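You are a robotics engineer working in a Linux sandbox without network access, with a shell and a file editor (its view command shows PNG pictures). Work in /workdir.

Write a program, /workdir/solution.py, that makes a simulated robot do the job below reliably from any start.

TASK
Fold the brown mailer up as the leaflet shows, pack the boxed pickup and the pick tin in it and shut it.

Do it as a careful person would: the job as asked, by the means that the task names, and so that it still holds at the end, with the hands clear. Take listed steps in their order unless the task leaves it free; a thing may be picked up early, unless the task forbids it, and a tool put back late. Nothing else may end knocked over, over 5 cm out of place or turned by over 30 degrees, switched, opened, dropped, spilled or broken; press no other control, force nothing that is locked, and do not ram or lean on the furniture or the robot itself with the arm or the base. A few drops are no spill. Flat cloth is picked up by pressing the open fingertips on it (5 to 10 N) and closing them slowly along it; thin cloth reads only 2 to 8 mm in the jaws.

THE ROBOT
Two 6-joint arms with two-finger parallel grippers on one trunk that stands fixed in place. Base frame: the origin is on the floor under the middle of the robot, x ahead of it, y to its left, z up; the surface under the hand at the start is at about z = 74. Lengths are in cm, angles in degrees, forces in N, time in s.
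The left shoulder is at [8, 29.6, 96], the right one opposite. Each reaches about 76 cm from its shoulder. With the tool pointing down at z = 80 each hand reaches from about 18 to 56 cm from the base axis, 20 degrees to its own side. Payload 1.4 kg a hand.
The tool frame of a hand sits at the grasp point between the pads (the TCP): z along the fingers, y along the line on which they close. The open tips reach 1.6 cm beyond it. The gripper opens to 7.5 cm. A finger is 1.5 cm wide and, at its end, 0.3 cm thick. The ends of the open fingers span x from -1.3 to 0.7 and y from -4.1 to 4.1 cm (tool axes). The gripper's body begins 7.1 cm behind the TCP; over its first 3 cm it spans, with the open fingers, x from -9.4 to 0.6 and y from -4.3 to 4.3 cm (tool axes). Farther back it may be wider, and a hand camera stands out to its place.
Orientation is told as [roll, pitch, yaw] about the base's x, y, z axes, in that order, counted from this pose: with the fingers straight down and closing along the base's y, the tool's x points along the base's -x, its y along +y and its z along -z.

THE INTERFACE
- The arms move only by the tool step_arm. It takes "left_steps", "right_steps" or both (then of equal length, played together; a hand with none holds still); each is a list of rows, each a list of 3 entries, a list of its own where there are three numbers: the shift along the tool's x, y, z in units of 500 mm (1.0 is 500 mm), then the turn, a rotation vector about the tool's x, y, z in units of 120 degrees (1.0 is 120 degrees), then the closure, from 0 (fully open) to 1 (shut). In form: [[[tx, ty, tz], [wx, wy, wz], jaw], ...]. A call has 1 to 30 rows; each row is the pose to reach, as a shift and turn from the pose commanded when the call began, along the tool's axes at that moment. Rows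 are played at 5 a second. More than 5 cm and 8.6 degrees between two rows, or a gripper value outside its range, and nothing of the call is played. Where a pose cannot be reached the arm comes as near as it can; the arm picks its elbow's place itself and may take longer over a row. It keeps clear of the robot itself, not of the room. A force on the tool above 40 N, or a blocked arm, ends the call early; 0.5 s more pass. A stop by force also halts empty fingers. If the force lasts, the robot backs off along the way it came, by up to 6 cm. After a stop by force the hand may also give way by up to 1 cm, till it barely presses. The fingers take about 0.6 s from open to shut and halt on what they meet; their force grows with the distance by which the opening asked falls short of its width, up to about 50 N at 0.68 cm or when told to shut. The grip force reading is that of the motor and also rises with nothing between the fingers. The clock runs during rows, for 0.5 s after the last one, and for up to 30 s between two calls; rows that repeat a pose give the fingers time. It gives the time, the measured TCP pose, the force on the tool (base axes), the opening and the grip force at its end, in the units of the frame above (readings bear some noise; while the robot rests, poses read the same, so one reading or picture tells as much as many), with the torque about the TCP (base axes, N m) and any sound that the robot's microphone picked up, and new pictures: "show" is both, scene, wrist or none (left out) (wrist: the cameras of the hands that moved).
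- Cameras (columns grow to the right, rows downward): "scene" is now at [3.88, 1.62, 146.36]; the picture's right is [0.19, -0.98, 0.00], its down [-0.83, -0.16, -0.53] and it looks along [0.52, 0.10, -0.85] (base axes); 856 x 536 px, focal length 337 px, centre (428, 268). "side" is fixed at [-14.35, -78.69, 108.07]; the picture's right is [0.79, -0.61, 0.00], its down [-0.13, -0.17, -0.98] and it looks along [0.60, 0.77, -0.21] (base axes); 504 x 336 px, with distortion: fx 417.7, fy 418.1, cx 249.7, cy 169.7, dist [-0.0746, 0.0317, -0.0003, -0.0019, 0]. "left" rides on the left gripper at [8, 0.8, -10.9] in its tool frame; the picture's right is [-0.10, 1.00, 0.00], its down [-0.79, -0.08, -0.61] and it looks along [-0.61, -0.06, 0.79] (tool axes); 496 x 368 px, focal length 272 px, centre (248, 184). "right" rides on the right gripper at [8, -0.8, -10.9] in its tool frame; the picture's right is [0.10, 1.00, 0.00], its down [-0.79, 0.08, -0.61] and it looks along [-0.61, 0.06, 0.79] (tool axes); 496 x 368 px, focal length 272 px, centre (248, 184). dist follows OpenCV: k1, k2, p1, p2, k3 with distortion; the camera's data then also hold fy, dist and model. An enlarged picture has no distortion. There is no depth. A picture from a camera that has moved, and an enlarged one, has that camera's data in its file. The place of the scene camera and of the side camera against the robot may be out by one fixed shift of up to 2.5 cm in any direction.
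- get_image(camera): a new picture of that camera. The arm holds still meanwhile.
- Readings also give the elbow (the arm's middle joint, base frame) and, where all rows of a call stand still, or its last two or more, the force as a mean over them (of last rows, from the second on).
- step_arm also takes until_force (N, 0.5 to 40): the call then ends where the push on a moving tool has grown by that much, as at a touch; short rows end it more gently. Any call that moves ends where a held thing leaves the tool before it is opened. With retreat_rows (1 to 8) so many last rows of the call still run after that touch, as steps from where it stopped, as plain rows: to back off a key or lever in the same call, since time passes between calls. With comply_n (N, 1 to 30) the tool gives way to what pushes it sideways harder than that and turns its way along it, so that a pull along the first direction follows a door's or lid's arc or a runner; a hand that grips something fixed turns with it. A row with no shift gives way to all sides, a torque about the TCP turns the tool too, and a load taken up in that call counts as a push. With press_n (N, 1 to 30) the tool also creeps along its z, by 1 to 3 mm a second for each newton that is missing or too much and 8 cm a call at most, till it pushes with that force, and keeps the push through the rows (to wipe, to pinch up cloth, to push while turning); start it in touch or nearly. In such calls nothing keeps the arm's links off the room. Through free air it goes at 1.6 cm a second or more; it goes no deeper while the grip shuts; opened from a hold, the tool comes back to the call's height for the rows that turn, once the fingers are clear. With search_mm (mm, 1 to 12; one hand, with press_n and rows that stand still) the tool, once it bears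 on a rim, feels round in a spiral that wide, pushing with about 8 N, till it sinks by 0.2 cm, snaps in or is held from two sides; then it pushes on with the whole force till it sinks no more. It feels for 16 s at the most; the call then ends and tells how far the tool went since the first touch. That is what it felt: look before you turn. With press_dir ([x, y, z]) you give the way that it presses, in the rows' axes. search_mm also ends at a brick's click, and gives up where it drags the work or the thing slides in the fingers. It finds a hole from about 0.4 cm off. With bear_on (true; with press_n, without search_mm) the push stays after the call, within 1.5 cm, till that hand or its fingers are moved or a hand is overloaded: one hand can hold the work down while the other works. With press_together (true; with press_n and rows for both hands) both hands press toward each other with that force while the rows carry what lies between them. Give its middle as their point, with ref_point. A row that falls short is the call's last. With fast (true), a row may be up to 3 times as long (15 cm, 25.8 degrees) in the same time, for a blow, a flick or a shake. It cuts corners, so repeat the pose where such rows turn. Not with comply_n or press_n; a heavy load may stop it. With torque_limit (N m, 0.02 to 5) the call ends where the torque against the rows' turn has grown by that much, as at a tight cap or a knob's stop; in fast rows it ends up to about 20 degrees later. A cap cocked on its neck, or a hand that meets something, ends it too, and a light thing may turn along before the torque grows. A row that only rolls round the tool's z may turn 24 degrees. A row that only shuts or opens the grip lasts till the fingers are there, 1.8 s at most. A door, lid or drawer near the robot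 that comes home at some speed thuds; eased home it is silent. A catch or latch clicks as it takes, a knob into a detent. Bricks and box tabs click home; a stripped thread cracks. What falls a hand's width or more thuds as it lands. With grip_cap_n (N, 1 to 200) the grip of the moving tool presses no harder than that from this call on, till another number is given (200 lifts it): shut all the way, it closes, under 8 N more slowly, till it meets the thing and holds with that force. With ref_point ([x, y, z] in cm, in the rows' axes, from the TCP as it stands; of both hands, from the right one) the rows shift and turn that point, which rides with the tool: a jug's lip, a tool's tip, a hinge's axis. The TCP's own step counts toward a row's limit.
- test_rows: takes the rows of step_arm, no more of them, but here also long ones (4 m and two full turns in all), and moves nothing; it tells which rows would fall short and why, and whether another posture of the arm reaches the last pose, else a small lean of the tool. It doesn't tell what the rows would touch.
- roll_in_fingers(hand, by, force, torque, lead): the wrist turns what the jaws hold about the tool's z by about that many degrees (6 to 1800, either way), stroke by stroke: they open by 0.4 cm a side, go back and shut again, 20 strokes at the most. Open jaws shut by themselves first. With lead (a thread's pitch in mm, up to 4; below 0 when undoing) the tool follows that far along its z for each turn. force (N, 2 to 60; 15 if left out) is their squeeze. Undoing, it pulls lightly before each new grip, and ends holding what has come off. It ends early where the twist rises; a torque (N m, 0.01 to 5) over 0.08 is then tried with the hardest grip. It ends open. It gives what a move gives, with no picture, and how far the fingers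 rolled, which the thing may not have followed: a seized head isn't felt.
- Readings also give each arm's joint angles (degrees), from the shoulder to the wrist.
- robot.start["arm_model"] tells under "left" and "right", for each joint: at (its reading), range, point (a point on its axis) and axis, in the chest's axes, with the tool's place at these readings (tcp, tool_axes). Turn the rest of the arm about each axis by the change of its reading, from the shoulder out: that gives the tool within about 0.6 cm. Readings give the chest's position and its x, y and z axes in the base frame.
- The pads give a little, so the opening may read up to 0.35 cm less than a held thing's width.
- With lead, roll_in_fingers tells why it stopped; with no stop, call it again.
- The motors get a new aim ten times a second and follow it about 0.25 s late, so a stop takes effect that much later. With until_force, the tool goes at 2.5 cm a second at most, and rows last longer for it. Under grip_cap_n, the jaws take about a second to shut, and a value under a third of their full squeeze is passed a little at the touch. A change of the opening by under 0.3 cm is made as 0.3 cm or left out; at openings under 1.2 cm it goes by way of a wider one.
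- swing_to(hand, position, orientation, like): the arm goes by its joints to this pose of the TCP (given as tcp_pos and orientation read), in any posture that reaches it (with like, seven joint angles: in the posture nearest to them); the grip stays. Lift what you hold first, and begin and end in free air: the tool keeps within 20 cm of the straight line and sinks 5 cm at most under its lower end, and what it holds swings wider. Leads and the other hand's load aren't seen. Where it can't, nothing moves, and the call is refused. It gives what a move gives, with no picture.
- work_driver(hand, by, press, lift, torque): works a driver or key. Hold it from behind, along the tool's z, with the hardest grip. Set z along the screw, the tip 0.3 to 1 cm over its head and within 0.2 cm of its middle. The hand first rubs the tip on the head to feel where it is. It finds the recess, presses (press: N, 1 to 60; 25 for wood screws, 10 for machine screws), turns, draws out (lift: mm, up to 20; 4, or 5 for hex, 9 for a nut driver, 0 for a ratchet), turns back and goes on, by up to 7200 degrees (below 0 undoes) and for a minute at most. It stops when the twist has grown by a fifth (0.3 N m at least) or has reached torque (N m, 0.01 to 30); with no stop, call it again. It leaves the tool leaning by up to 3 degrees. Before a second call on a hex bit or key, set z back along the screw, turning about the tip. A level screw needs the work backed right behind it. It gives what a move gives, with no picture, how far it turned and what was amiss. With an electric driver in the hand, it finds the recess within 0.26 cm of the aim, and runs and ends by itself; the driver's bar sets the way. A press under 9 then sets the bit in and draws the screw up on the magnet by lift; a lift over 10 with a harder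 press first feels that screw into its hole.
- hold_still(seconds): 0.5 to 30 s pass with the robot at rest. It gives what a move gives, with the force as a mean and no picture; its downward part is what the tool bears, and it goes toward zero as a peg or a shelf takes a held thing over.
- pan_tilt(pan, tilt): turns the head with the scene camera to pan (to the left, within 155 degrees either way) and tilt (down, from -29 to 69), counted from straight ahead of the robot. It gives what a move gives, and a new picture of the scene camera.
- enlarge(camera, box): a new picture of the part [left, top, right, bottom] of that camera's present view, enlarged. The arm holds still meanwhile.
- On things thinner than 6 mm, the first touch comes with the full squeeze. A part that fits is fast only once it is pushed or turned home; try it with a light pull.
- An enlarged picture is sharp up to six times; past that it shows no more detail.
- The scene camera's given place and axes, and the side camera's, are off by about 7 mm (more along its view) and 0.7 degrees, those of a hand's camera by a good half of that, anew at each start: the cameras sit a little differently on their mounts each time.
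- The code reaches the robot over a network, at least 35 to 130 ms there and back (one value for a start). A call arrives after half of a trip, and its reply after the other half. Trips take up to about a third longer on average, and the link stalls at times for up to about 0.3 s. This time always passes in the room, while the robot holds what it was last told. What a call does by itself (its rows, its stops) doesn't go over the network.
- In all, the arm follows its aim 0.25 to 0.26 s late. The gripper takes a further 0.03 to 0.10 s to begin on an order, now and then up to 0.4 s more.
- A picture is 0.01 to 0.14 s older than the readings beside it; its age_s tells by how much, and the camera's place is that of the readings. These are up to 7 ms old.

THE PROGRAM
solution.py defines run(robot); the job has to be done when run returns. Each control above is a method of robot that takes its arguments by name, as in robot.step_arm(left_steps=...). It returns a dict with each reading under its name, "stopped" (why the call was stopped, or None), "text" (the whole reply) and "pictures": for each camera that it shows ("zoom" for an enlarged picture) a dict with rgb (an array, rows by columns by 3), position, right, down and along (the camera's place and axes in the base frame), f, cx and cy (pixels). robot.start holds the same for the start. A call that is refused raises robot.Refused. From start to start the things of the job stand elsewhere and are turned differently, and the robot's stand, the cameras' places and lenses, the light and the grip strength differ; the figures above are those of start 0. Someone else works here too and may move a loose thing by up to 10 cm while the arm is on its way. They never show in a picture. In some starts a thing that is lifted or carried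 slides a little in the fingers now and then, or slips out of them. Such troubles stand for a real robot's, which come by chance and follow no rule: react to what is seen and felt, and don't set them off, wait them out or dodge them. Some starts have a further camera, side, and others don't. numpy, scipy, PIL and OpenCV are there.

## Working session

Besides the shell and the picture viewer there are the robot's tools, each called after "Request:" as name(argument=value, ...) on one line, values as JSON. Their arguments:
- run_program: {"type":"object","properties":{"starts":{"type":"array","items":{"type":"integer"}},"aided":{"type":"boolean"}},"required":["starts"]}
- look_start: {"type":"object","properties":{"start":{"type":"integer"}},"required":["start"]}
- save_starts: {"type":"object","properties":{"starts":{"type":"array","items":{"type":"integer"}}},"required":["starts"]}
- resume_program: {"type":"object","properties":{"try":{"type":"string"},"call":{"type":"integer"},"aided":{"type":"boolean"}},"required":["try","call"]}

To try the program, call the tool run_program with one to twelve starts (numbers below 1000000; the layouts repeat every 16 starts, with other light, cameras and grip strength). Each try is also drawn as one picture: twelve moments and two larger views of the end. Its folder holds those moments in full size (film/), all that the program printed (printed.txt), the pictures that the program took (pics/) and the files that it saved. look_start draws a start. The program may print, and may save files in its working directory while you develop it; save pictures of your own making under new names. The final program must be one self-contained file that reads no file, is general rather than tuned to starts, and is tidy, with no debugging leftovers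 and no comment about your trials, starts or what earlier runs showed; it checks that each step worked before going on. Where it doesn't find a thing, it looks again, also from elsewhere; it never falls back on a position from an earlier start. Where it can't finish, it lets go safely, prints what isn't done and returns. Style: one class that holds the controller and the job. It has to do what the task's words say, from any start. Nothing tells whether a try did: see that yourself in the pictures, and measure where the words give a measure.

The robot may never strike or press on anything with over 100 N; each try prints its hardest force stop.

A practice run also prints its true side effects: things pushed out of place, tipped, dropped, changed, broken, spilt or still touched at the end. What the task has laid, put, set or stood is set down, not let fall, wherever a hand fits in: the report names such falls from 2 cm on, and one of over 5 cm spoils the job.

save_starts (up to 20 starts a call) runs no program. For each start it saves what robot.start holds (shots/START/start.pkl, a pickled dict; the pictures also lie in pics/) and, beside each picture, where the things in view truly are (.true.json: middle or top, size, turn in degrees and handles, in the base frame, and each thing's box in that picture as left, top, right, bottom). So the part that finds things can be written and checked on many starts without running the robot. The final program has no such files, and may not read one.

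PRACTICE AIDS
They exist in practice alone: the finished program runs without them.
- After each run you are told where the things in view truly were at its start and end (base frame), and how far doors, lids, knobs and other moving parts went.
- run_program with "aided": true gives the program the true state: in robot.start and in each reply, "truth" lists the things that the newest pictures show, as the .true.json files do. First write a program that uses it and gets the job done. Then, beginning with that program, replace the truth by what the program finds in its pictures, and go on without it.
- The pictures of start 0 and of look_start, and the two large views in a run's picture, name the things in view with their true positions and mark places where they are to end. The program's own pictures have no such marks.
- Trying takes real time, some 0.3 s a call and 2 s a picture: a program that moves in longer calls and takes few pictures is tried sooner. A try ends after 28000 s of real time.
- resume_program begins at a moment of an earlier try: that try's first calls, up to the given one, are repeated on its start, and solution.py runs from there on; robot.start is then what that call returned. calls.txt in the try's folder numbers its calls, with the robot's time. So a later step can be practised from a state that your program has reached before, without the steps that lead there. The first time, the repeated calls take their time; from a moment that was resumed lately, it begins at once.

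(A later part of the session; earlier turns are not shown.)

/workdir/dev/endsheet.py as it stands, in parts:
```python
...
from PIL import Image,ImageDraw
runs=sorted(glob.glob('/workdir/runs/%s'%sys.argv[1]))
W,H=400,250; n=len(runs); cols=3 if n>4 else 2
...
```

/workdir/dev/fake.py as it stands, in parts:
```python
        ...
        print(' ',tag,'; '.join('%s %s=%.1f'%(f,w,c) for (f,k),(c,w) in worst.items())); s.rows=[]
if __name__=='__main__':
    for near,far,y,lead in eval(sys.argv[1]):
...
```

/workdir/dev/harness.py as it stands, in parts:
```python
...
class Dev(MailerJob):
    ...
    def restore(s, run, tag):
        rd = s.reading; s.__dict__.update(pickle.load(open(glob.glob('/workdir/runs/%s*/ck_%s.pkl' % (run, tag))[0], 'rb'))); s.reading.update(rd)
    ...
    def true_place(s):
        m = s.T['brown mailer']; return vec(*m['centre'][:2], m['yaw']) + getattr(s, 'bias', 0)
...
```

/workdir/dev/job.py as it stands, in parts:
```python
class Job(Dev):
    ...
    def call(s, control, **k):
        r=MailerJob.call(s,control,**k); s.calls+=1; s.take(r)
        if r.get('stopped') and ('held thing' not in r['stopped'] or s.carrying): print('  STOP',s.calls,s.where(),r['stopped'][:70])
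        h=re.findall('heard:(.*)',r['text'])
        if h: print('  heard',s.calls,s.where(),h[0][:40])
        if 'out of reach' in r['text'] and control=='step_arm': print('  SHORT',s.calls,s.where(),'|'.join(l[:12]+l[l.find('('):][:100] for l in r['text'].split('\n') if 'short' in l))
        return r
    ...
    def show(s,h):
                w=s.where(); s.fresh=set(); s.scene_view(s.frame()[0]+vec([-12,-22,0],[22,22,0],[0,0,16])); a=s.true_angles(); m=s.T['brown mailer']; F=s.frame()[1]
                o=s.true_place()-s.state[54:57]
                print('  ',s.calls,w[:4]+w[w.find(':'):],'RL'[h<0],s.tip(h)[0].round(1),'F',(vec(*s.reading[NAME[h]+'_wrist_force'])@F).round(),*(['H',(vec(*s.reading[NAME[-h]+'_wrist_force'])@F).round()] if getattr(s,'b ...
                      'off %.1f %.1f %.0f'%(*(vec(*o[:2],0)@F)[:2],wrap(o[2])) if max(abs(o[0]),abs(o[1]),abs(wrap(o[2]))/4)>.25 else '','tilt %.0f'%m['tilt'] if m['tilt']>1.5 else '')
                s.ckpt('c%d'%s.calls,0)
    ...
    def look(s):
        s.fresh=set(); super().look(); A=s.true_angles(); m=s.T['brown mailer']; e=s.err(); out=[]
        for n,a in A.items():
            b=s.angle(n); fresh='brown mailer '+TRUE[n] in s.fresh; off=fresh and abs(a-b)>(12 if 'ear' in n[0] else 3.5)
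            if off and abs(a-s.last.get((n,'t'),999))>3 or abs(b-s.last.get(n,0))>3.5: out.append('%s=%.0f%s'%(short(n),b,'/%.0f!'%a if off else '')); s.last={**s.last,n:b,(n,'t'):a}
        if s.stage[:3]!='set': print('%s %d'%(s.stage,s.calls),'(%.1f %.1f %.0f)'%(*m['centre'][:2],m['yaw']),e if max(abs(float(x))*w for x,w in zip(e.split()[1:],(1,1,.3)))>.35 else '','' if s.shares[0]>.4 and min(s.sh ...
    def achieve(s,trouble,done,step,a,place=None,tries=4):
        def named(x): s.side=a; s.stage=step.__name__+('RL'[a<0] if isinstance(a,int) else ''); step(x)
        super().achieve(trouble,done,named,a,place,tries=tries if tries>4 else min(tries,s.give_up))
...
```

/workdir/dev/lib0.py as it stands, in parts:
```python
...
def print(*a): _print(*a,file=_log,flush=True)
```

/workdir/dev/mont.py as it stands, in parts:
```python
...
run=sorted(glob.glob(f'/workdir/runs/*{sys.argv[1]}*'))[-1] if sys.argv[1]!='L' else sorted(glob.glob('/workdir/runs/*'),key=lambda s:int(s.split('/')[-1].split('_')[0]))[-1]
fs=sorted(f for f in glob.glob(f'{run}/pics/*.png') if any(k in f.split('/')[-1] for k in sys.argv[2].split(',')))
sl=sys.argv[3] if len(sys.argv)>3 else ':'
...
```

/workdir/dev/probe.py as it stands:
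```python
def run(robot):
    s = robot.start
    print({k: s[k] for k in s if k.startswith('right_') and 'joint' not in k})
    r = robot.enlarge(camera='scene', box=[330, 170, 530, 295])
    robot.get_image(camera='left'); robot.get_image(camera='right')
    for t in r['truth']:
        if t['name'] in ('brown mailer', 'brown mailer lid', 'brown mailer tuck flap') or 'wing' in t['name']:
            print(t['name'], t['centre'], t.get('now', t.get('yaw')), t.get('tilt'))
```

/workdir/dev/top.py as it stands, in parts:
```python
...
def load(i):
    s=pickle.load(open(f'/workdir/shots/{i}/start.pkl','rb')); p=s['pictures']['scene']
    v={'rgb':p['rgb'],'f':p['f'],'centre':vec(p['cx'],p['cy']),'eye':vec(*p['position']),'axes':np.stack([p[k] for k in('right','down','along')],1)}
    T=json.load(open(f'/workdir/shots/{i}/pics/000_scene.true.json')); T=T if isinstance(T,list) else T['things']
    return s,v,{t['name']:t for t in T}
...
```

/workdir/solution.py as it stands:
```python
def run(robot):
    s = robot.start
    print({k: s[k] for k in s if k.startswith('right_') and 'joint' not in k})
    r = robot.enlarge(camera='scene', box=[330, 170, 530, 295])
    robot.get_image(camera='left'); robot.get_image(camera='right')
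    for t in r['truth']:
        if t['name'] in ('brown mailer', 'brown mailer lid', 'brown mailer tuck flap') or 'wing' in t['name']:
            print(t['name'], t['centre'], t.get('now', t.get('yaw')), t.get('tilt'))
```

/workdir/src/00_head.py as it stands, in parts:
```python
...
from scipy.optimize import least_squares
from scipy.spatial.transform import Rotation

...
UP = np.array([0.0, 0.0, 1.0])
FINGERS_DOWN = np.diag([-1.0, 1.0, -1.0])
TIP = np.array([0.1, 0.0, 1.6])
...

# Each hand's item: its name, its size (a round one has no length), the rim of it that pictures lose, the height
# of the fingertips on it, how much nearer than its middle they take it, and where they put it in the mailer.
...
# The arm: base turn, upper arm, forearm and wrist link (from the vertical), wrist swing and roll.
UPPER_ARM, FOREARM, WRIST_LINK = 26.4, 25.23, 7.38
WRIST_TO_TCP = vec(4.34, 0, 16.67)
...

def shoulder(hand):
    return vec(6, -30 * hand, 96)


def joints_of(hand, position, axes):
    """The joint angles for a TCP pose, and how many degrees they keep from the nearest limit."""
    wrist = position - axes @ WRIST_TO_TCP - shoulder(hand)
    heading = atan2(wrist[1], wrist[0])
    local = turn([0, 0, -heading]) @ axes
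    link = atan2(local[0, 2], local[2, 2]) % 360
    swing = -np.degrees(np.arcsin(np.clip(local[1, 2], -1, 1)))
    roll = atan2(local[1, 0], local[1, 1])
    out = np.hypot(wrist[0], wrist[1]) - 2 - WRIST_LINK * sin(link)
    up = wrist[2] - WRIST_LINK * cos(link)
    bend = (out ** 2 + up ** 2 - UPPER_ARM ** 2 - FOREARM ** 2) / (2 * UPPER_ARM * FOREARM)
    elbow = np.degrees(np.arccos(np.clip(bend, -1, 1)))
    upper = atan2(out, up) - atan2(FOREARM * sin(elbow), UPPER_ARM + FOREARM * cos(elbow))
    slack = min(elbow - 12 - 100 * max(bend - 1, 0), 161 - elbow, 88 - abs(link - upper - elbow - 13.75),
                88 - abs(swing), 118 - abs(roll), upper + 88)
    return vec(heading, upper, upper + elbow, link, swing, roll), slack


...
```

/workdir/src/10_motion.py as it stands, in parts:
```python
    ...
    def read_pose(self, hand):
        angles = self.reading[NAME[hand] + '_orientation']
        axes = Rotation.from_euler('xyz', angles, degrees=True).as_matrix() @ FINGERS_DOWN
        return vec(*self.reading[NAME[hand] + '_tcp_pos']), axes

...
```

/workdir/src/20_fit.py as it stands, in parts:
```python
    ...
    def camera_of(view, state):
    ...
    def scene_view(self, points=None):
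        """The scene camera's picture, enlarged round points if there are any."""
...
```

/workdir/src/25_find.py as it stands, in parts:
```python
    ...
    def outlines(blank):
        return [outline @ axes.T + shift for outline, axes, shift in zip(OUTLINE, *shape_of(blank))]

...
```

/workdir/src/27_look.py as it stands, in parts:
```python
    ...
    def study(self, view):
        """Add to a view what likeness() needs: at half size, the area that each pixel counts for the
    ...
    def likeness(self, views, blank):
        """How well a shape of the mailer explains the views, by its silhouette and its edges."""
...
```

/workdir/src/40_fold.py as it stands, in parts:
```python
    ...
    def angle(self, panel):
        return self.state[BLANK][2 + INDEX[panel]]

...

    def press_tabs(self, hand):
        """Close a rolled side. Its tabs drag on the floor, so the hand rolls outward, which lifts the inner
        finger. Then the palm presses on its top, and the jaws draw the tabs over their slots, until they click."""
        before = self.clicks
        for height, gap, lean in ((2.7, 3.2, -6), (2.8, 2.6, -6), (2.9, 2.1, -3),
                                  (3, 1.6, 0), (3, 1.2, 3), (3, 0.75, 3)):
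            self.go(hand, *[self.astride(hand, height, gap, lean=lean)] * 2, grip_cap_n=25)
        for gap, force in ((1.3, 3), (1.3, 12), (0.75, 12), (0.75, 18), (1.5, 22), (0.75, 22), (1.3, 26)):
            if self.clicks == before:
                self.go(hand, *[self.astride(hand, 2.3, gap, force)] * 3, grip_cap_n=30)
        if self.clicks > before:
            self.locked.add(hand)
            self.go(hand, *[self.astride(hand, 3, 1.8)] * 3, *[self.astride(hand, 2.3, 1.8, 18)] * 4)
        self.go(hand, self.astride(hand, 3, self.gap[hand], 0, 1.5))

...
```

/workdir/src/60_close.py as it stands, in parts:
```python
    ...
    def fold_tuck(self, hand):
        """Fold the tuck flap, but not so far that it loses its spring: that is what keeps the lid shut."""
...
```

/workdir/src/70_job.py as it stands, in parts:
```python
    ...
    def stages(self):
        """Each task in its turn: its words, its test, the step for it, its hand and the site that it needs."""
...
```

View /tmp/a.png

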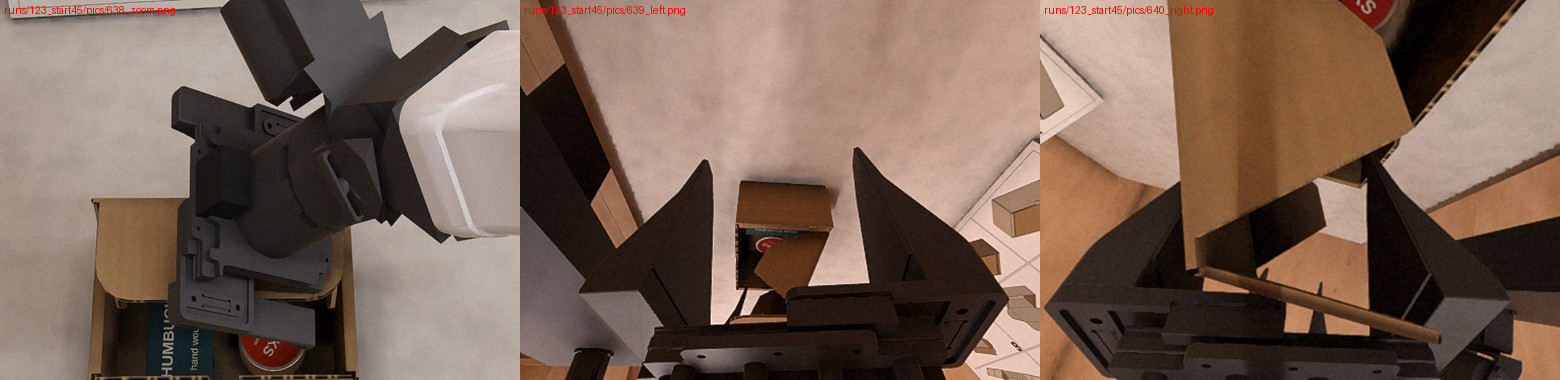

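```bash
cd /workdir && cat > dev/replay.py <<'E'
"""Offline replay of an unaided try: its saved pictures in order, with ideal arms. replay(run, src) -> job"""
import glob,json,sys,re,pickle,copy,inspect
import numpy as np, cv2
def load_src(path):
    g={'__name__':'sol'}; exec(compile(open(path).read(),path,'exec'),g); return g
class Diverged(BaseException): pass
class Fake:
    class Refused(Exception): pass
    def __init__(s,run,g):
        s.g=g; s.run=run; fs=glob.glob(run+'/pics/*.png'); s.files=sorted([f for f in fs if not f.split('/')[-1].startswith('000')],key=lambda p:int(p.split('/')[-1].split('_')[0])); s.i=0
        s.mount={}; s.r={'stopped':None,'text':''}
        st=pickle.load(open('/workdir/shots/%s/start.pkl'%re.findall(r'start(\d+)',run)[0],'rb')); s.start=st; s.r.update({k:v for k,v in st.items() if k!='pictures'}); s.r['text']=''; s.r['stopped']=None
        for n in('left','right'):
            p,A=s.pose(n); c=st['pictures'][n]; C=np.stack([c[k] for k in('right','down','along')],1); s.mount[n]=((np.array(c['position'])-p)@A,A.T@C)
    def pose(s,n):
        g=s.g; return np.array(s.r[n+'_tcp_pos'],float),g['Rotation'].from_euler('xyz',s.r[n+'_orientation'],degrees=True).as_matrix()@g['FINGERS_DOWN']
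    def put(s,n,p,A):
        g=s.g; s.r[n+'_tcp_pos']=list(p); s.r[n+'_orientation']=list(g['Rotation'].from_matrix(A@g['FINGERS_DOWN'].T).as_euler('xyz',degrees=True))
        h=1 if n=='right' else -1; q,_=g['joints_of'](h,p,A); out=2+g['UPPER_ARM']*g['sin'](q[1]); s.r[n+'_elbow']=list(g['shoulder'](h)+np.array([out*g['cos'](q[0]),out*g['sin'](q[0]),g['UPPER_ARM']*g['cos'](q[1])]))
    def pic(s,kind):
        if s.i>=len(s.files): raise Diverged('out of pictures')
        f=s.files[s.i]
        if kind not in f.split('/')[-1]: raise Diverged('wanted %s, got %s in %s'%(kind,f,[x.function for x in inspect.stack()[3:9]]))
        s.i+=1; s.last=f.split('/')[-1][:-4]; c=json.load(open(f[:-3]+'json')); c['rgb']=cv2.imread(f)[...,::-1].copy()
        if kind in s.mount:
            C=np.stack([c[k] for k in('right','down','along')],1); e,M=s.mount[kind]; u,_,vt=np.linalg.svd(C@M.T); A=u@vt; s.put(kind,np.array(c['position'])-A@e,A)
        return dict(s.r,pictures={kind:c})
    def enlarge(s,camera,box): return s.pic('zoom')
    def get_image(s,camera): return s.pic(camera)
    def pan_tilt(s,**k): return s.pic('scene')
    def hold_still(s,**k): return dict(s.r)
    def step_arm(s,**k):
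        g=s.g; names=[x.function for x in inspect.stack(0)[:9]]
        for n,h in(('left',-1),('right',1)):
            if n+'_steps' in k:
                t,w,j=k[n+'_steps'][-1]; p,A=s.job.command[h]; s.put(n,p+A@np.array(t)*50,A@g['turn'](np.array(w)*120)); s.r[n+'_width']=(1-j)*7.5
                if j>.99 and ('pick_up' in names or h in s.job.carrying): s.r[n+'_width']=g['ITEM'][h].width-.1
                s.r[n+'_wrist_force']=[0,0,12]
        return dict(s.r,text='heard: click' if 'press_tabs' in names else '')
def short(n): return n if isinstance(n, str) else 'RL'[n[1] < 0] + ''.join(w[0] for w in n[0].split())
def replay(run,src=None,hook=None,quiet=False):
    run=glob.glob('/workdir/runs/'+run)[0]; g=load_src(src or run+'/solution.py'); rob=Fake(run,g); snaps=[]
    class J(g['MailerJob']):
        seen={}
        def find_angles(s,views,panels):
            snaps.append(dict(state=s.state.copy(),doubt=s.doubt.copy(),views=[dict(v) for v in views],panels=set(panels),support=s.support,clearing=s.clearing,last=rob.last,locked=set(s.locked)))
            r=super().find_angles(views,panels); out=[]; snaps[-1]['after']=s.state.copy()
            for n in list(g['PANELS'])[1:]:
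                if abs(s.angle(n)-s.seen.get(n,0))>2.5: out.append('%s=%.0f'%(short(n),s.angle(n))); s.seen[n]=s.angle(n)
            if not quiet: print(len(snaps)-1,rob.last,s.state[54:57].round(1),np.round(r,2),*out)
            return r
    j=J(rob); rob.job=j
    try: j.run()
    except Diverged as e: print('diverged',e)
    print('pictures used',rob.i,'of',len(rob.files))
    return g,j,snaps
if __name__=='__main__':
    g,j,snaps=replay(sys.argv[1]); pickle.dump(snaps,open('/tmp/snaps_%s.pkl'%sys.argv[1],'wb'))
E
ls shots | tr '\n' ' '; ls runs/122_start45/pics | head -12
```

```text
0 1 10 11 12 13 14 15 2 3 4 5 6 7 8 9 000_left.json
000_left.png
000_right.json
000_right.png
000_scene.json
000_scene.png
000_side.json
000_side.png
002_scene.json
002_scene.png
003_zoom.json
003_zoom.png
```

Request:
save_starts(starts=[45,46,47])

```text
shots/45: start.pkl, pics/000_scene.true.json, pics/000_right.true.json, pics/000_left.true.json, pics/000_side.true.json
shots/46: start.pkl, pics/000_scene.true.json, pics/000_right.true.json, pics/000_left.true.json, pics/000_side.true.json
shots/47: start.pkl, pics/000_scene.true.json, pics/000_right.true.json, pics/000_left.true.json, pics/000_side.true.json
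```

```bash
cd /workdir && sed -i "s|st=pickle.load(open('/workdir/shots/%s/start.pkl'%re.findall(r'start(\\\\d+)',run)\[0\],'rb'))|st=pickle.load(open('/workdir/shots/%d/start.pkl'%(int(re.findall(r'start(\\\\d+)',run)[0])%16),'rb'))|" dev/replay.py && grep -n "start.pkl" dev/replay.py | cut -c1-160; time python3 dev/replay.py 122_start45 2>&1 | tail -40
```

```text
12:        st=pickle.load(open('/workdir/shots/%d/start.pkl'%(int(re.findall(r'start(\d+)',run)[0])%16),'rb')); s.start=st; s.r.update({k:v for k,v in st.items(
0 069_left [ 35.7  -2.8 -79.5] [0.93 0.54 0.7 ]
1 094_left [ 35.7  -2.8 -79.5] [0.93 0.55 0.69]
2 117_left [ 32.3   0.2 -90.4] [0.93 0.67 0.66]
3 169_left [ 32.3   0.2 -90.5] [0.93 0.67 0.67]
4 182_zoom [ 32.4   0.2 -90.5] [0.84 0.86] Rw=10
5 219_left [ 31.5   1.2 -90. ] [0.85 0.47 0.45] front=19 back=81 lid=6 Rw=14
6 243_left [ 39.7  -0.2 -88.5] [0.76 0.42 0.38] back=75
7 261_left [ 39.7  -0.1 -88.2] [0.83 0.52 0.5 ] back=94 Rbe=-23 Lbe=-29
8 279_left [ 39.6   0.  -88.1] [0.84 0.46 0.45] back=82 lid=2 Rw=-4
9 297_left [ 39.1   0.5 -87.6] [0.71 0.53 0.48] front=63
10 314_left [ 38.9   0.6 -88.5] [0.73 0.49 0.53] Rfe=-14
11 331_left [ 38.7   0.5 -89.2] [0.74 0.51 0.53] Lfe=-16
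12 354_left [ 38.4   1.  -86. ] [0.87 0.64 0.57] front=94 Rfe=-37 Lfe=-36
13 376_left [ 38.3   1.1 -85.7] [0.89 0.7  0.41] front=83 back=79 Rfe=93 Rbe=92
14 398_left [ 38.3   1.1 -85.7] [0.76 0.63 0.49] back=70 Lfe=96 Lbe=90
15 409_zoom [ 38.4   1.1 -85.7] [0.92 0.67] Ri=14
16 449_left [ 38.3   1.2 -85.2] [0.82 0.58 0.51] front=88 back=89 Ro=91 Rt=86 Ri=94
17 465_left [ 39.1   0.2 -89. ] [0.86 0.55 0.56]
18 476_zoom [ 39.2   0.2 -89.3] [0.82 0.65] Li=14
19 507_left [ 38.9   0.1 -89.3] [0.79 0.56 0.35] Lo=89 Lt=86 Li=94
20 529_left [ 38.8  -0.3 -87.5] [0.78 0.46 0.4 ]
21 553_left [ 38.8  -0.3 -87.6] [0.78 0.44 0.29]
22 578_left [ 38.2  -0.8 -89.8] [0.81 0.43 0.21] lid=5 tuck=81
23 596_left [ 38.3  -0.8 -89.4] [0.69 0.46 0.42] lid=1 Rw=107
24 613_left [ 38.   -0.8 -90. ] [0.76 0.5  0.46] Lw=107
25 628_left [ 38.7  -0.  -90.3] [0.76 0.49 0.3 ]
26 642_left [ 39.4   0.4 -89.2] [0.36 0.51 0.  ] lid=98 tuck=74
pictures used 161 of 161
real	1m12.320s
user	1m11.289s
sys	0m1.029s
```

```bash
cd /workdir && cat > dev/snap.py <<'E'
import sys; sys.path.insert(0,'/workdir/dev')
from replay import *
def src_globals():
    g={'__name__':'sol'}; exec(''.join(open(f).read() for f in sorted(glob.glob('/workdir/src/*.py'))),g); return g
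def job(g,s,key='state'):
    d=g['MailerJob'].__new__(g['MailerJob']); d.state=s[key].copy(); d.doubt=s['doubt'].copy(); d.support,d.clearing=s['support'],s['clearing']; d.locked=s['locked']; return d
def sheet(ims,cols=4,w=400):
    ims=[cv2.resize(i,(w,int(w*i.shape[0]/i.shape[1])),interpolation=cv2.INTER_AREA) for i in ims]; h=max(i.shape[0] for i in ims)
    ims=[np.pad(i,((0,h-i.shape[0]),(0,0),(0,0))) for i in ims]
    while len(ims)%cols: ims.append(ims[0]*0)
    cv2.imwrite('/tmp/a.png',np.vstack([np.hstack(ims[i:i+cols]) for i in range(0,len(ims),cols)])[...,::-1])
def draw(g,d,v,names=None):
    im=v['rgb'].copy(); v=dict(v); v['eye'],v['axes']=d.camera_of(v,d.state)
    for n,o in zip(g['PANELS'],d.outlines(d.state[g['BLANK']])):
        if names is None or n in names: cv2.polylines(im,[np.clip(g['project'](v,o),-3e3,3e3).astype(np.int32)],True,(0,255,0))
    return im
E
python3 - <<'E'
import sys; sys.path.insert(0,'/workdir/dev')
from snap import *
g=src_globals(); S=pickle.load(open('/tmp/snaps_122_start45.pkl','rb')); ims=[]
for i in (21,22,25,26):
    d=job(g,S[i],'after'); ims.append(draw(g,d,S[i]['views'][0],('lid','tuck')))
for f in sorted(glob.glob('/workdir/runs/122_start46/pics/*_zoom.png'))[-8:-1:6]: ims.append(cv2.imread(f)[...,::-1])
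sheet(ims,3,540)
E
```

```text
(no output)
```

View /tmp/a.png

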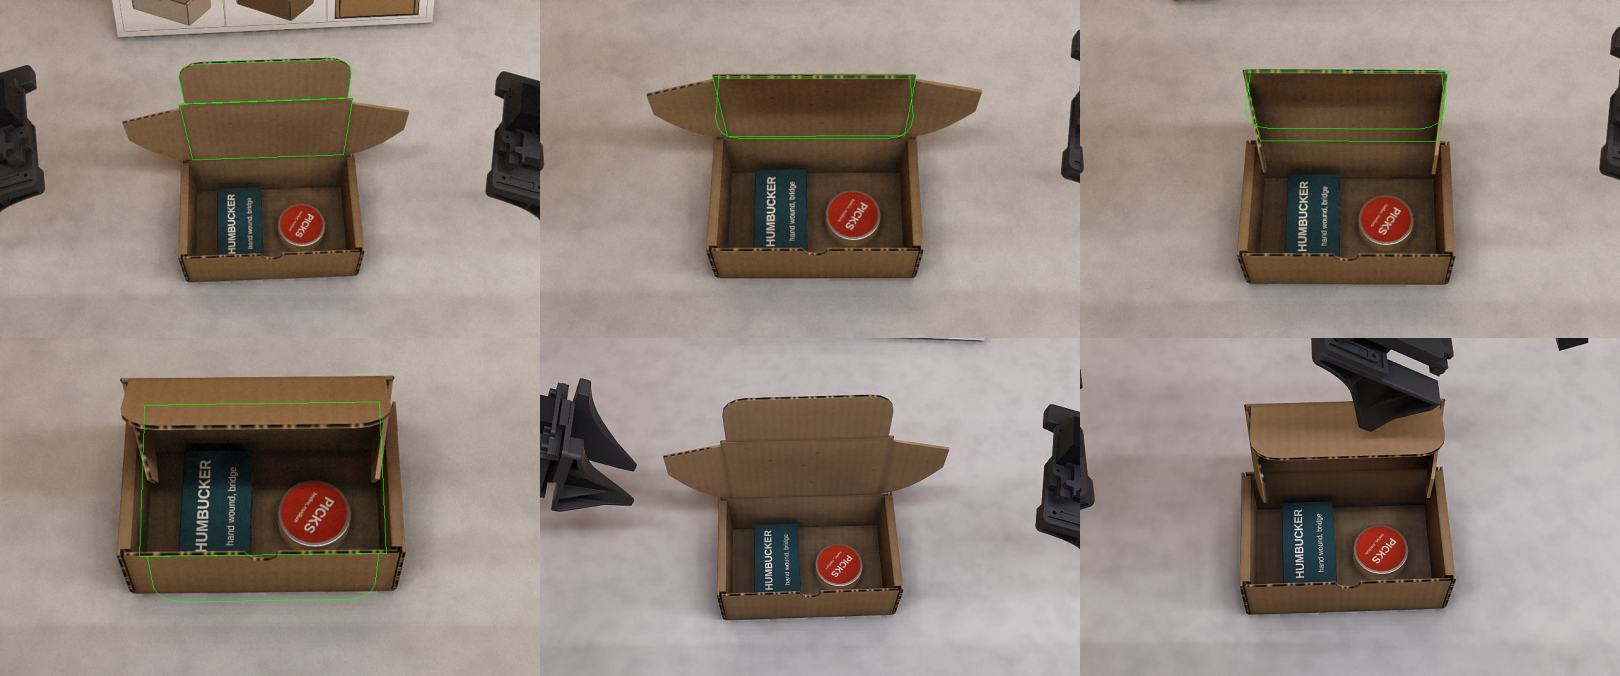

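```bash
cd /workdir && python3 - <<'E'
import sys; sys.path.insert(0,'/workdir/dev')
from snap import *
g=src_globals(); globals().update({k:g[k] for k in ('INDEX','BLANK')}); S=pickle.load(open('/tmp/snaps_122_start45.pkl','rb'))
np.set_printoptions(precision=0,suppress=True,linewidth=170)
s=S[26]; d=job(g,s); V=[d.study(dict(v)) for v in s['views']]; print(s['panels'], d.state[54:57].round(1).tolist(), S[25]['after'][54:57].round(1).tolist())
for place in (d.state[54:57],S[25]['after'][54:57]):
  for lid,tuck in ((20,60),(22,63),(30,60),(90,90),(98,74)):
    b=d.state[BLANK].copy(); b[:3]=place; b[2+INDEX['lid']]=lid; b[2+INDEX['tuck']]=tuck; print(lid,tuck,np.array([d.likeness([v],b) for v in V]))
s=S[22]; d=job(g,s,'after'); V=[d.study(dict(v)) for v in s['views']]
for tuck in range(25,95,6):
    b=d.state[BLANK].copy(); b[2+INDEX['lid']]=0; b[2+INDEX['tuck']]=tuck; print('tuck',tuck,np.array([d.likeness([v],b) for v in V]),end='; ')
s=S[26]; d=job(g,s); V=[d.study(dict(v)) for v in s['views']]
ims=[np.clip(128+np.sign(v['card'])*120,0,255).astype(np.uint8)[...,None].repeat(3,2) for v in V]
ims+=[draw(g,job(g,s,'after'),v) for v in s['views']]
sheet(ims,3,450)
E
awk '$1>=505 && $1<=530' runs/122_start45/calls.txt | tr '\n' ';'
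```

```text
{'tuck', 'lid'} [40.2, 0.5, -90.3] [38.7, -0.0, -90.3]
20 60 [159. 213. 200.]
22 63 [164. 216. 202.]
30 60 [168. 226. 211.]
90 90 [170. 223. 201.]
98 74 [191. 231. 214.]
20 60 [165. 205. 195.]
22 63 [147. 202. 191.]
30 60 [106. 178. 171.]
90 90 [123. 187. 172.]
98 74 [100. 190. 175.]
tuck 25 [338. 269. 262.]; tuck 31 [350. 269. 262.]; tuck 37 [368. 269. 262.]; tuck 43 [377. 269. 262.]; tuck 49 [373. 269. 262.]; tuck 55 [373. 269. 262.]; tuck 61 [374. 269. 262.]; tuck 67 [374. 269. 262.]; tuck 73 [374. 269. 262.]; tuck 79 [370. 269. 262.]; tuck 85 [369. 269. 262.]; tuck 91 [370. 269. 262.]; 505 888.2 s enlarge;506 890.4 s step_arm;507 890.5 s enlarge;508 892.3 s step_arm;509 894.8 s step_arm;510 898.2 s step_arm;511 899.8 s step_arm;512 900.7 s step_arm;513 901.7 s step_arm;514 902.7 s step_arm;515 903.6 s step_arm;516 904.6 s step_arm;517 905.6 s step_arm;518 906.5 s step_arm;519 907.5 s step_arm;520 916.1 s hold_still;521 919.1 s step_arm;522 921.6 s step_arm;523 923.8 s step_arm;524 923.9 s enlarge;525 925.0 s hold_still;526 925.1 s get_image;527 926.2 s hold_still;528 926.3 s get_image;529 931.2 s step_arm;530 931.3 s enlarge;
```

View /tmp/a.png

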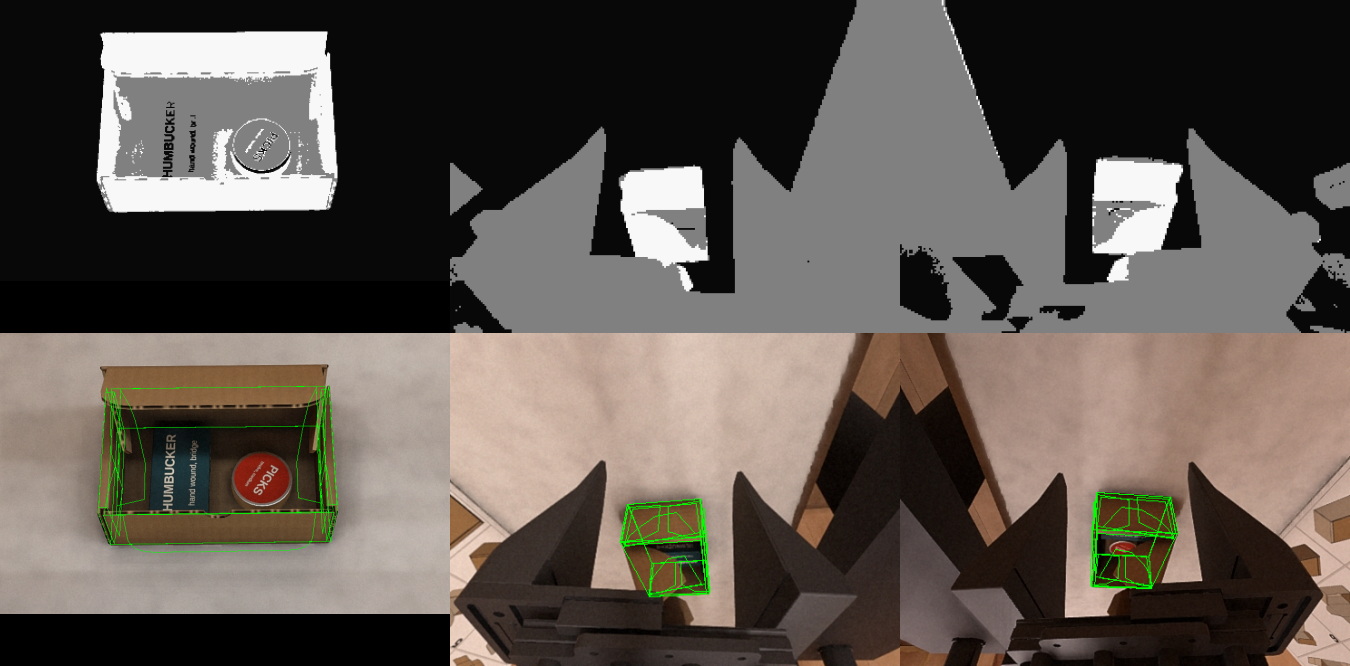

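```bash
cd /workdir && python3 - <<'E'
s=open('dev/replay.py').read()
s=s.replace("""    j=J(rob); rob.job=j""","""        def stages(s):
            for i,st in enumerate(super().stages(),1):
                if inspect.stack(0)[1].function=='run':
                    calls=[l.split()[0] for l in open(run+'/calls.txt') if l.split()[-1] in('enlarge','get_image','pan_tilt')]
                    pickle.dump({k:v for k,v in s.__dict__.items() if k not in('robot','reading')},open(run+'/ck_%d.pkl'%i,'wb')); print('CALL',calls[rob.i-1],file=open(run+'/ck_%d.txt'%i,'w'))
                yield st
    j=J(rob); rob.job=j""")
s=s.replace("g={'__name__':'sol'}; exec(compile(open(path).read(),path,'exec'),g); return g","g={'__name__':'sol'}; exec(compile(open(path).read(),path,'exec'),g); return g")
open('dev/replay.py','w').write(s)
E
python3 dev/replay.py 122_start45 | tail -1; cat runs/122_start45/ck_14.txt runs/122_start45/ck_17.txt; cat dev/r.py; cat dev/tail.py; cat dev/b
```

```text
pictures used 161 of 161
CALL 505
CALL 561
def run(robot):
    d=Job(robot); d.restore('116_start31','bad'); d.side=1; d.expect({'lid':90,'tuck':90}); d.expect({'back':89,'front':89},1); d.look(); d.give_up=2; work(d,17,17); d.look()

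_run=run
def run(robot):
    try: _run(robot)
    except Abort: pass
#!/bin/bash
# brief logs: only unusual lines
cd /workdir; for x in $(ls -d runs/* | sort -t/ -k2 -n | tail -${1:-1}); do echo "== $x"; python3 - $x <<'P'
import sys,re
seen={}
for l in open(sys.argv[1]+'/log.txt'):
    l=l.rstrip(); w=l.split()[0] if l.split() else ''
    if w in('miss','edge') or 'click, click' in l: continue
    if w=='pried' and int(l.split('/')[-1])>=8: continue
    seen[w]=seen.get(w,0)+1
    normal=re.match(r'(slide_|raise_|crease_|straighten|splay|fold_ears|fold_side|pack|fold_wing)',w)
    if normal and seen[w]<=(9 if w.startswith('slide') else 2 if w.startswith('raise_front') else 1) and 'TILT' not in l and 'err' not in l: continue
    print(l[:200])
P
cat $x/printed.txt; done
```

```bash
cd /workdir && cat > dev/r.py <<'E'
def run(robot):
    d=Job(robot); d.restore('122_start45','14'); d.side=1; d.scene_view(); d.both=1
    print('bias',d.state[54:57]-d.true_place()); d.bias=d.state[54:57]-d.true_place()
    d.watch=('back','lid','tuck'); d.watching=('fold_tuck',)
    d.fold_tuck(RIGHT); d.watch=(); d.look()
E
dev/mk r
```

```text
(no output)
```

Request:
resume_program(try="122_start45", call=505, aided=true)

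```text
start 45: the program ran to its end; ended at 928 s after 42 calls; force stops 0; side effects: none; picture: runs/125_start45/film.png
truly, at the start (base frame, cm): brown mailer middle [35.2, -3.3, 74.1], turned -79.0 degrees; boxed pickup middle [46.8, 24.4, 75.3], turned -12.0 degrees; brown mailer inside top [35.6, -3.2, 74.3], turned -79.0 degrees; pick tin middle [36.5, -35.6, 74.8], turned 139.0 degrees; brown mailer left outer wall middle [32.9, 9.3, 74.1], turned to -0.0 degrees (shut 90.0, open 0.0); brown mailer right wall top middle [38.3, -19.6, 74.1], turned to 0.0 degrees (shut 90.0, open 0.0); brown mailer left wall top middle [32.2, 13.0, 74.1], turned to 0.0 degrees (shut 90.0, open 0.0); brown mailer right outer wall middle [37.6, -15.9, 74.1], turned to -0.0 degrees (shut 90.0, open 0.0); brown mailer right inner wall middle [38.9, -23.3, 74.1], turned to 0.0 degrees (shut 90.0, open 0.0); brown mailer right front ear middle [28.5, -16.3, 74.1], turned to -0.0 degrees (shut 90.0, open 0.0); brown mailer left inner wall middle [31.5, 16.6, 74.1], turned to 0.0 degrees (shut 90.0, open 0.0); brown mailer left front ear middle [24.3, 6.4, 74.1], turned to -0.0 degrees (shut 90.0, open 0.0); brown mailer left back ear middle [41.9, 9.6, 74.1], turned to 0.0 degrees (shut 90.0, open 0.0); brown mailer right back ear middle [46.1, -13.0, 74.1], turned to 0.0 degrees (shut 90.0, open 0.0); brown mailer front wall middle [26.3, -5.0, 74.1], turned to 0.0 degrees (shut 90.0, open 0.0); brown mailer back wall middle [44.2, -1.6, 74.1], turned to -0.0 degrees (shut 90.0, open 0.0)
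truly, at the end (base frame, cm): brown mailer middle [38.3, -0.9, 74.1], turned -88.0 degrees; boxed pickup middle [38.2, 2.5, 75.6], turned 2.0 degrees; brown mailer inside top [38.7, -0.9, 74.3], turned -88.0 degrees; pick tin middle [38.4, -4.4, 75.1], turned 149.0 degrees; brown mailer right lid wing middle [44.1, -11.5, 86.5], turned to -1.9 degrees (shut 90.0, open 0.0); brown mailer left lid wing middle [43.4, 10.0, 86.5], turned to 1.2 degrees (shut 90.0, open 0.0); brown mailer right wall top middle [38.6, -9.9, 81.1], turned to 89.7 degrees (shut 90.0, open 0.0); brown mailer left wall top middle [38.1, 8.2, 81.1], turned to 90.0 degrees (shut 90.0, open 0.0); brown mailer right front ear middle [35.4, -10.0, 77.5], turned to 89.5 degrees (shut 90.0, open 0.0); brown mailer right outer wall middle [38.6, -10.2, 77.6], turned to 89.6 degrees (shut 90.0, open 0.0); brown mailer right inner wall middle [38.6, -9.5, 77.7], turned to 89.7 degrees (shut 90.0, open 0.0); brown mailer left outer wall middle [38.1, 8.5, 77.6], turned to 89.6 degrees (shut 90.0, open 0.0); brown mailer left front ear middle [34.9, 8.1, 77.5], turned to 89.5 degrees (shut 90.0, open 0.0); brown mailer right back ear middle [41.7, -9.8, 77.5], turned to 89.5 degrees (shut 90.0, open 0.0); brown mailer left inner wall middle [38.1, 7.8, 77.7], turned to 89.5 degrees (shut 90.0, open 0.0); brown mailer left back ear middle [41.2, 8.2, 77.5], turned to 89.5 degrees (shut 90.0, open 0.0)
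truly, parts that move: brown mailer left outer wall turns from 90 (shut) to 0 (open) degrees: -0 at the start, -1.4 to 90.4 on the way, 89.6 at the end; brown mailer right wall top turns from 90 (shut) to 0 (open) degrees: 0 at the start, -0.4 to 99.3 on the way, 89.7 at the end; brown mailer left wall top turns from 90 (shut) to 0 (open) degrees: 0 at the start, -0.4 to 98.3 on the way, 90 at the end; brown mailer right outer wall turns from 90 (shut) to 0 (open) degrees: -0 at the start, -0 to 90.4 on the way, 89.6 at the end; brown mailer right inner wall turns from 90 (shut) to 0 (open) degrees: 0 at the start, 0 to 109.6 on the way, 89.7 at the end; brown mailer right front ear turns from 90 (shut) to 0 (open) degrees: -0 at the start, -67.5 to 156.4 on the way, 89.5 at the end; brown mailer left inner wall turns from 90 (shut) to 0 (open) degrees: 0 at the start, 0 to 110.4 on the way, 89.5 at the end; brown mailer left front ear turns from 90 (shut) to 0 (open) degrees: -0 at the start, -67.5 to 159.4 on the way, 89.5 at the end
```

```bash
cd /workdir && cat runs/124_start45/log.txt runs/124_start45/printed.txt
```

```text
cat: runs/124_start45/log.txt: No such file or directory
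cat: runs/124_start45/printed.txt: No such file or directory
```

```bash
cd /workdir && ls runs | tail -4; cat runs/125_start45/log.txt runs/125_start45/printed.txt; python3 - <<'E'
import sys; sys.path.insert(0,'/workdir/dev')
from snap import *
fs=sorted(glob.glob('/workdir/runs/125_start45/pics/*_zoom.png')); print(len(fs))
ims=[cv2.imread(f)[...,::-1] for f in fs[3:15]]
sheet([i[40:420,200:700] for i in ims],4,380)
E
```

```text
122_start49
122_start50
123_start45
125_start45
bias [0.75 0.2  0.39]
   3 fold:1601 L [-18.    5.6  10.3] F [ 2. -3.  0.] H [ 1. -2. -1.] back=89.2 lid=3 tuck=-1  
   6 fold:1603 L [-7.   5.5 10.5] F [-2. -0.  1.] H [ 0. -2. -1.] back=89.2 lid=3 tuck=-1  
   8 fold:1604 L [-7.1  5.7 10.4] F [-1. -2.  1.] H [ 0. -2.  1.] back=89.3 lid=2 tuck=-1 off 0.3 -0.0 -0 
   10 fold:1606 R [-2.6  7.4 22.2] F [-1.  0.  2.] H [-0. -3.  0.] back=89.3 lid=2 tuck=-1 off 0.3 -0.0 -0 
   12 fold:1610 R [-2.6  4.5 22.1] F [-1.  8.  2.] H [-1. -1. -1.] back=89.7 lid=4 tuck=13 off 0.1 0.4 -3 
   14 fold:1610 R [-2.6  4.  21.9] F [-1.  8.  1.] H [ 0. -3. -2.] back=89.9 lid=5 tuck=15 off -0.0 0.2 -4 
   16 fold:1610 R [-2.6  3.4 21.7] F [2. 3. 1.] H [-0. -2. -2.] back=90.1 lid=5 tuck=19 off 0.1 0.0 -5 
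   18 fold:1610 R [-2.7  3.  20.9] F [-0.  7.  5.] H [ 0. -3. -2.] back=90.1 lid=5 tuck=31 off 0.1 0.0 -5 
   20 fold:1610 R [-2.7  2.8 20. ] F [-1.  5.  7.] H [ 0. -0. -2.] back=90.2 lid=5 tuck=47 off 0.1 0.0 -4 
   22 fold:1610 R [-2.8  2.2 18.8] F [-1.  4.  6.] H [ 0. -2.  0.] back=90.2 lid=4 tuck=82 off 0.1 0.0 -4 
   24 fold:1610 R [-2.3  0.9 17. ] F [-0.  0.  3.] H [0. 3. 0.] back=90.1 lid=3 tuck=107 off 0.2 0.1 -3 
   26 fold:1610 R [-2.1  1.2 15.9] F [-1.  0.  4.] H [1. 1. 1.] back=90.0 lid=3 tuck=119 off 0.3 0.2 -2 
   28 fold:1610 R [-2.3  1.8 15.2] F [-0.  0.  3.] H [1. 5. 0.] back=90.0 lid=2 tuck=130 off 0.3 0.3 -1 
   30 fold:1612 R [-2.2  1.8 15.1] F [-1. -0.  3.] H [ 1.  4. -0.] back=90.0 lid=2 tuck=130 off 0.3 0.3 -1 
   32 fold:1614 R [ 7.5  1.4 23.5] F [-0. -2. -2.] H [-1.  3.  2.] back=90.0 lid=2 tuck=78 off 0.4 0.3 -1 
   34 fold:1616 L [-18.2   5.6  10.2] F [ 0. -3.  0.] H [-1. -0. -0.] back=90.0 lid=3 tuck=78 off 0.4 0.3 -0 
 42 (38.3 -0.9 -88)    front=88 back=90 lid=4 tuck=75 Rfe=93 Rbe=92 Ro=90 Rt=86/90! Ri=94/90! Lfe=95 Lbe=90 Lo=89 Lt=86/90! Li=94/90!
21
```

View /tmp/a.png

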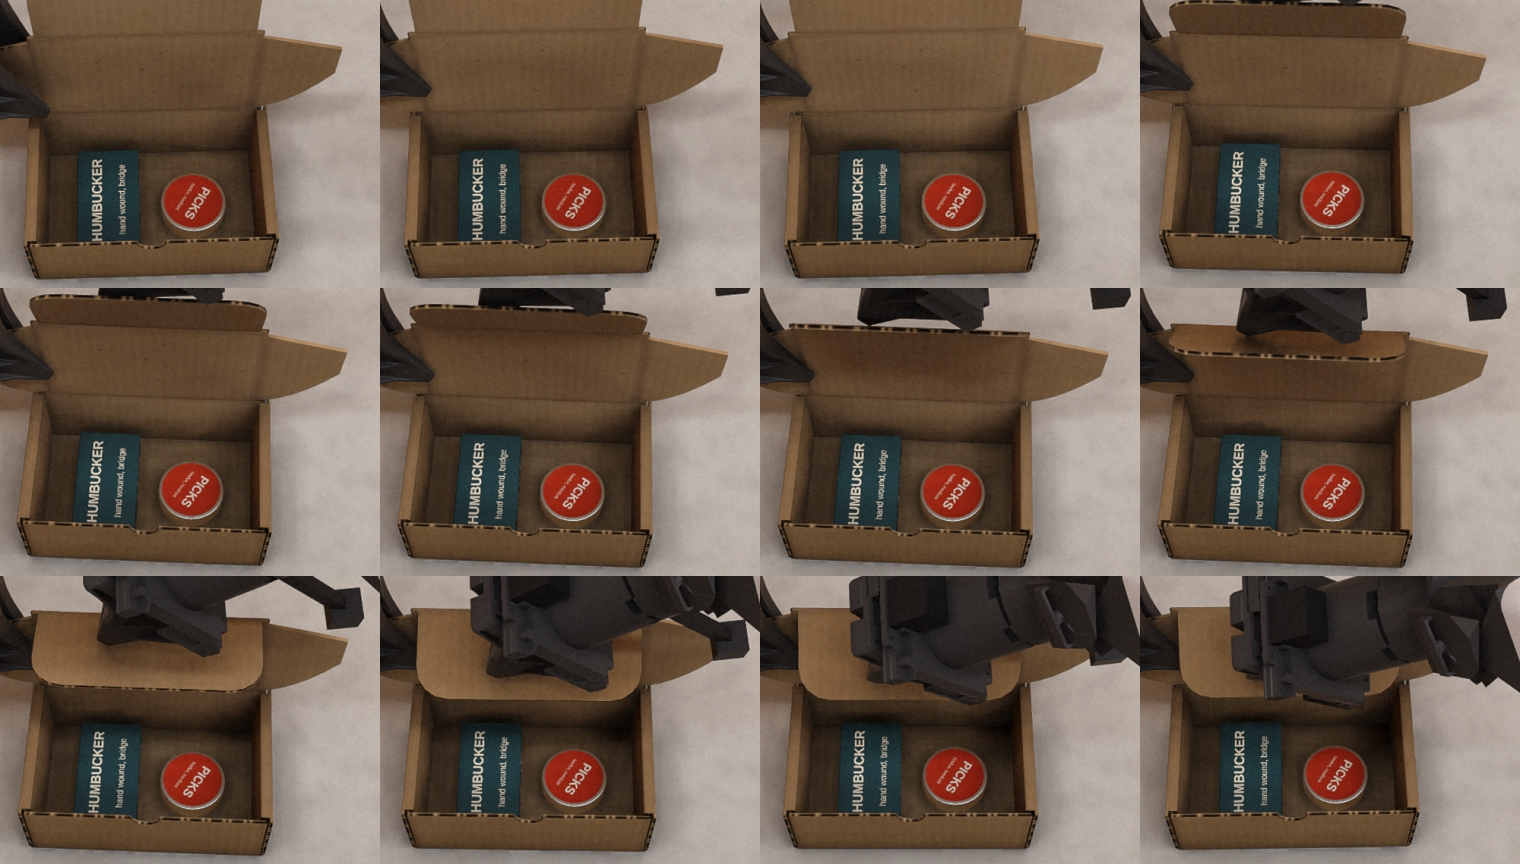

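```bash
cd /workdir && cp dev/probe.py solution.py
```

```text
(no output)
```

Request:
resume_program(try="122_start45", call=519, aided=true)

```text
start 45: the program ran to its end; ended at 908 s after 3 calls; force stops 0; side effects: spares box lid is still touched; spares box flap is still touched; spares box left dust is still touched; picture: runs/126_start45/film.png
truly, at the start (base frame, cm): brown mailer middle [35.2, -3.3, 74.1], turned -79.0 degrees; boxed pickup middle [46.8, 24.4, 75.3], turned -12.0 degrees; brown mailer inside top [35.6, -3.2, 74.3], turned -79.0 degrees; pick tin middle [36.5, -35.6, 74.8], turned 139.0 degrees; brown mailer left outer wall middle [32.9, 9.3, 74.1], turned to -0.0 degrees (shut 90.0, open 0.0); brown mailer right wall top middle [38.3, -19.6, 74.1], turned to 0.0 degrees (shut 90.0, open 0.0); brown mailer left wall top middle [32.2, 13.0, 74.1], turned to 0.0 degrees (shut 90.0, open 0.0); brown mailer right outer wall middle [37.6, -15.9, 74.1], turned to -0.0 degrees (shut 90.0, open 0.0); brown mailer right inner wall middle [38.9, -23.3, 74.1], turned to 0.0 degrees (shut 90.0, open 0.0); brown mailer right front ear middle [28.5, -16.3, 74.1], turned to -0.0 degrees (shut 90.0, open 0.0); brown mailer left inner wall middle [31.5, 16.6, 74.1], turned to 0.0 degrees (shut 90.0, open 0.0); brown mailer left front ear middle [24.3, 6.4, 74.1], turned to -0.0 degrees (shut 90.0, open 0.0); brown mailer left back ear middle [41.9, 9.6, 74.1], turned to 0.0 degrees (shut 90.0, open 0.0); brown mailer right back ear middle [46.1, -13.0, 74.1], turned to 0.0 degrees (shut 90.0, open 0.0); brown mailer front wall middle [26.3, -5.0, 74.1], turned to 0.0 degrees (shut 90.0, open 0.0); brown mailer back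 wall middle [44.2, -1.6, 74.1], turned to -0.0 degrees (shut 90.0, open 0.0)
truly, at the end (base frame, cm): brown mailer middle [38.7, -1.0, 74.2], turned -87.0 degrees; boxed pickup middle [38.5, 2.4, 75.7], turned 3.0 degrees; brown mailer inside top [39.1, -1.0, 74.3], turned -87.0 degrees; pick tin middle [38.8, -4.5, 75.2], turned 150.0 degrees; brown mailer left lid wing middle [43.5, 10.0, 86.5], turned to -0.5 degrees (shut 90.0, open 0.0); brown mailer tuck flap middle [41.1, -0.9, 93.5], turned to 58.3 degrees (shut 90.0, open 0.0); brown mailer left wall top middle [38.2, 8.0, 81.1], turned to 90.0 degrees (shut 90.0, open 0.0); brown mailer lid middle [44.0, -0.7, 86.5], turned to 2.3 degrees (shut 90.0, open 0.0); brown mailer left inner wall middle [38.2, 7.6, 77.7], turned to 89.4 degrees (shut 90.0, open 0.0); brown mailer left outer wall middle [38.2, 8.4, 77.6], turned to 89.6 degrees (shut 90.0, open 0.0); brown mailer left front ear middle [35.1, 7.9, 77.5], turned to 89.5 degrees (shut 90.0, open 0.0); brown mailer back wall middle [44.3, -0.7, 77.6], turned to 90.2 degrees (shut 90.0, open 0.0); brown mailer right lid wing middle [44.7, -11.5, 86.5], turned to -1.9 degrees (shut 90.0, open 0.0); brown mailer front wall middle [33.0, -1.3, 77.6], turned to 89.4 degrees (shut 90.0, open 0.0); brown mailer right wall top middle [39.1, -10.0, 81.1], turned to 89.7 degrees (shut 90.0, open 0.0); brown mailer right inner wall middle [39.1, -9.6, 77.7], turned to 89.7 degrees (shut 90.0, open 0.0)
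truly, parts that move: brown mailer left outer wall turns from 90 (shut) to 0 (open) degrees: -0 at the start, -0 to 89.6 on the way, 89.6 at the end; brown mailer right wall top turns from 90 (shut) to 0 (open) degrees: 0 at the start, 0 to 89.7 on the way, 89.7 at the end; brown mailer left wall top turns from 90 (shut) to 0 (open) degrees: 0 at the start, 0 to 90 on the way, 90 at the end; brown mailer right outer wall turns from 90 (shut) to 0 (open) degrees: -0 at the start, -0 to 89.6 on the way, 89.6 at the end; brown mailer right inner wall turns from 90 (shut) to 0 (open) degrees: 0 at the start, 0 to 89.7 on the way, 89.7 at the end; brown mailer right front ear turns from 90 (shut) to 0 (open) degrees: -0 at the start, -0 to 89.5 on the way, 89.5 at the end; brown mailer left inner wall turns from 90 (shut) to 0 (open) degrees: 0 at the start, 0 to 89.4 on the way, 89.4 at the end; brown mailer left front ear turns from 90 (shut) to 0 (open) degrees: -0 at the start, -0 to 89.5 on the way, 89.5 at the end
{'right_tcp_pos': [43.04, 1.4, 92.67], 'right_orientation': [-40.0, -45.4, 124.3], 'right_wrist_force': [-1.0, -4.7, 15.1], 'right_ft_torque': [-0.1, 0.02, -0.11], 'right_width': 0.0, 'right_gripper_force': 42.3, 'right_elbow': [14.11, -24.79, 121.29]}
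brown mailer [38.7, -1.0, 74.2] -87.0 0
brown mailer left lid wing [43.5, 10.0, 86.5] -0.5 None
brown mailer tuck flap [41.1, -0.9, 93.5] 58.3 None
brown mailer lid [44.0, -0.7, 86.5] 2.3 None
brown mailer right lid wing [44.7, -11.5, 86.5] -1.9 None
```

```bash
cd /workdir && R=$(ls -d runs/* | sort -t/ -k2 -n | tail -1); python3 - $R <<'E'
from PIL import Image,ImageDraw
import glob,sys
fs=sorted(glob.glob(sys.argv[1]+'/pics/*.png'))[-3:]
W,H=520,380
S=Image.new('RGB',(3*W,H))
for i,f in enumerate(fs):
    im=Image.open(f).convert('RGB').resize((W,H),Image.LANCZOS); ImageDraw.Draw(im).text((4,4),f,fill=(255,0,0)); S.paste(im,(i%3*W,0))
S.save('/tmp/a.png')
E
```

```text
(no output)
```

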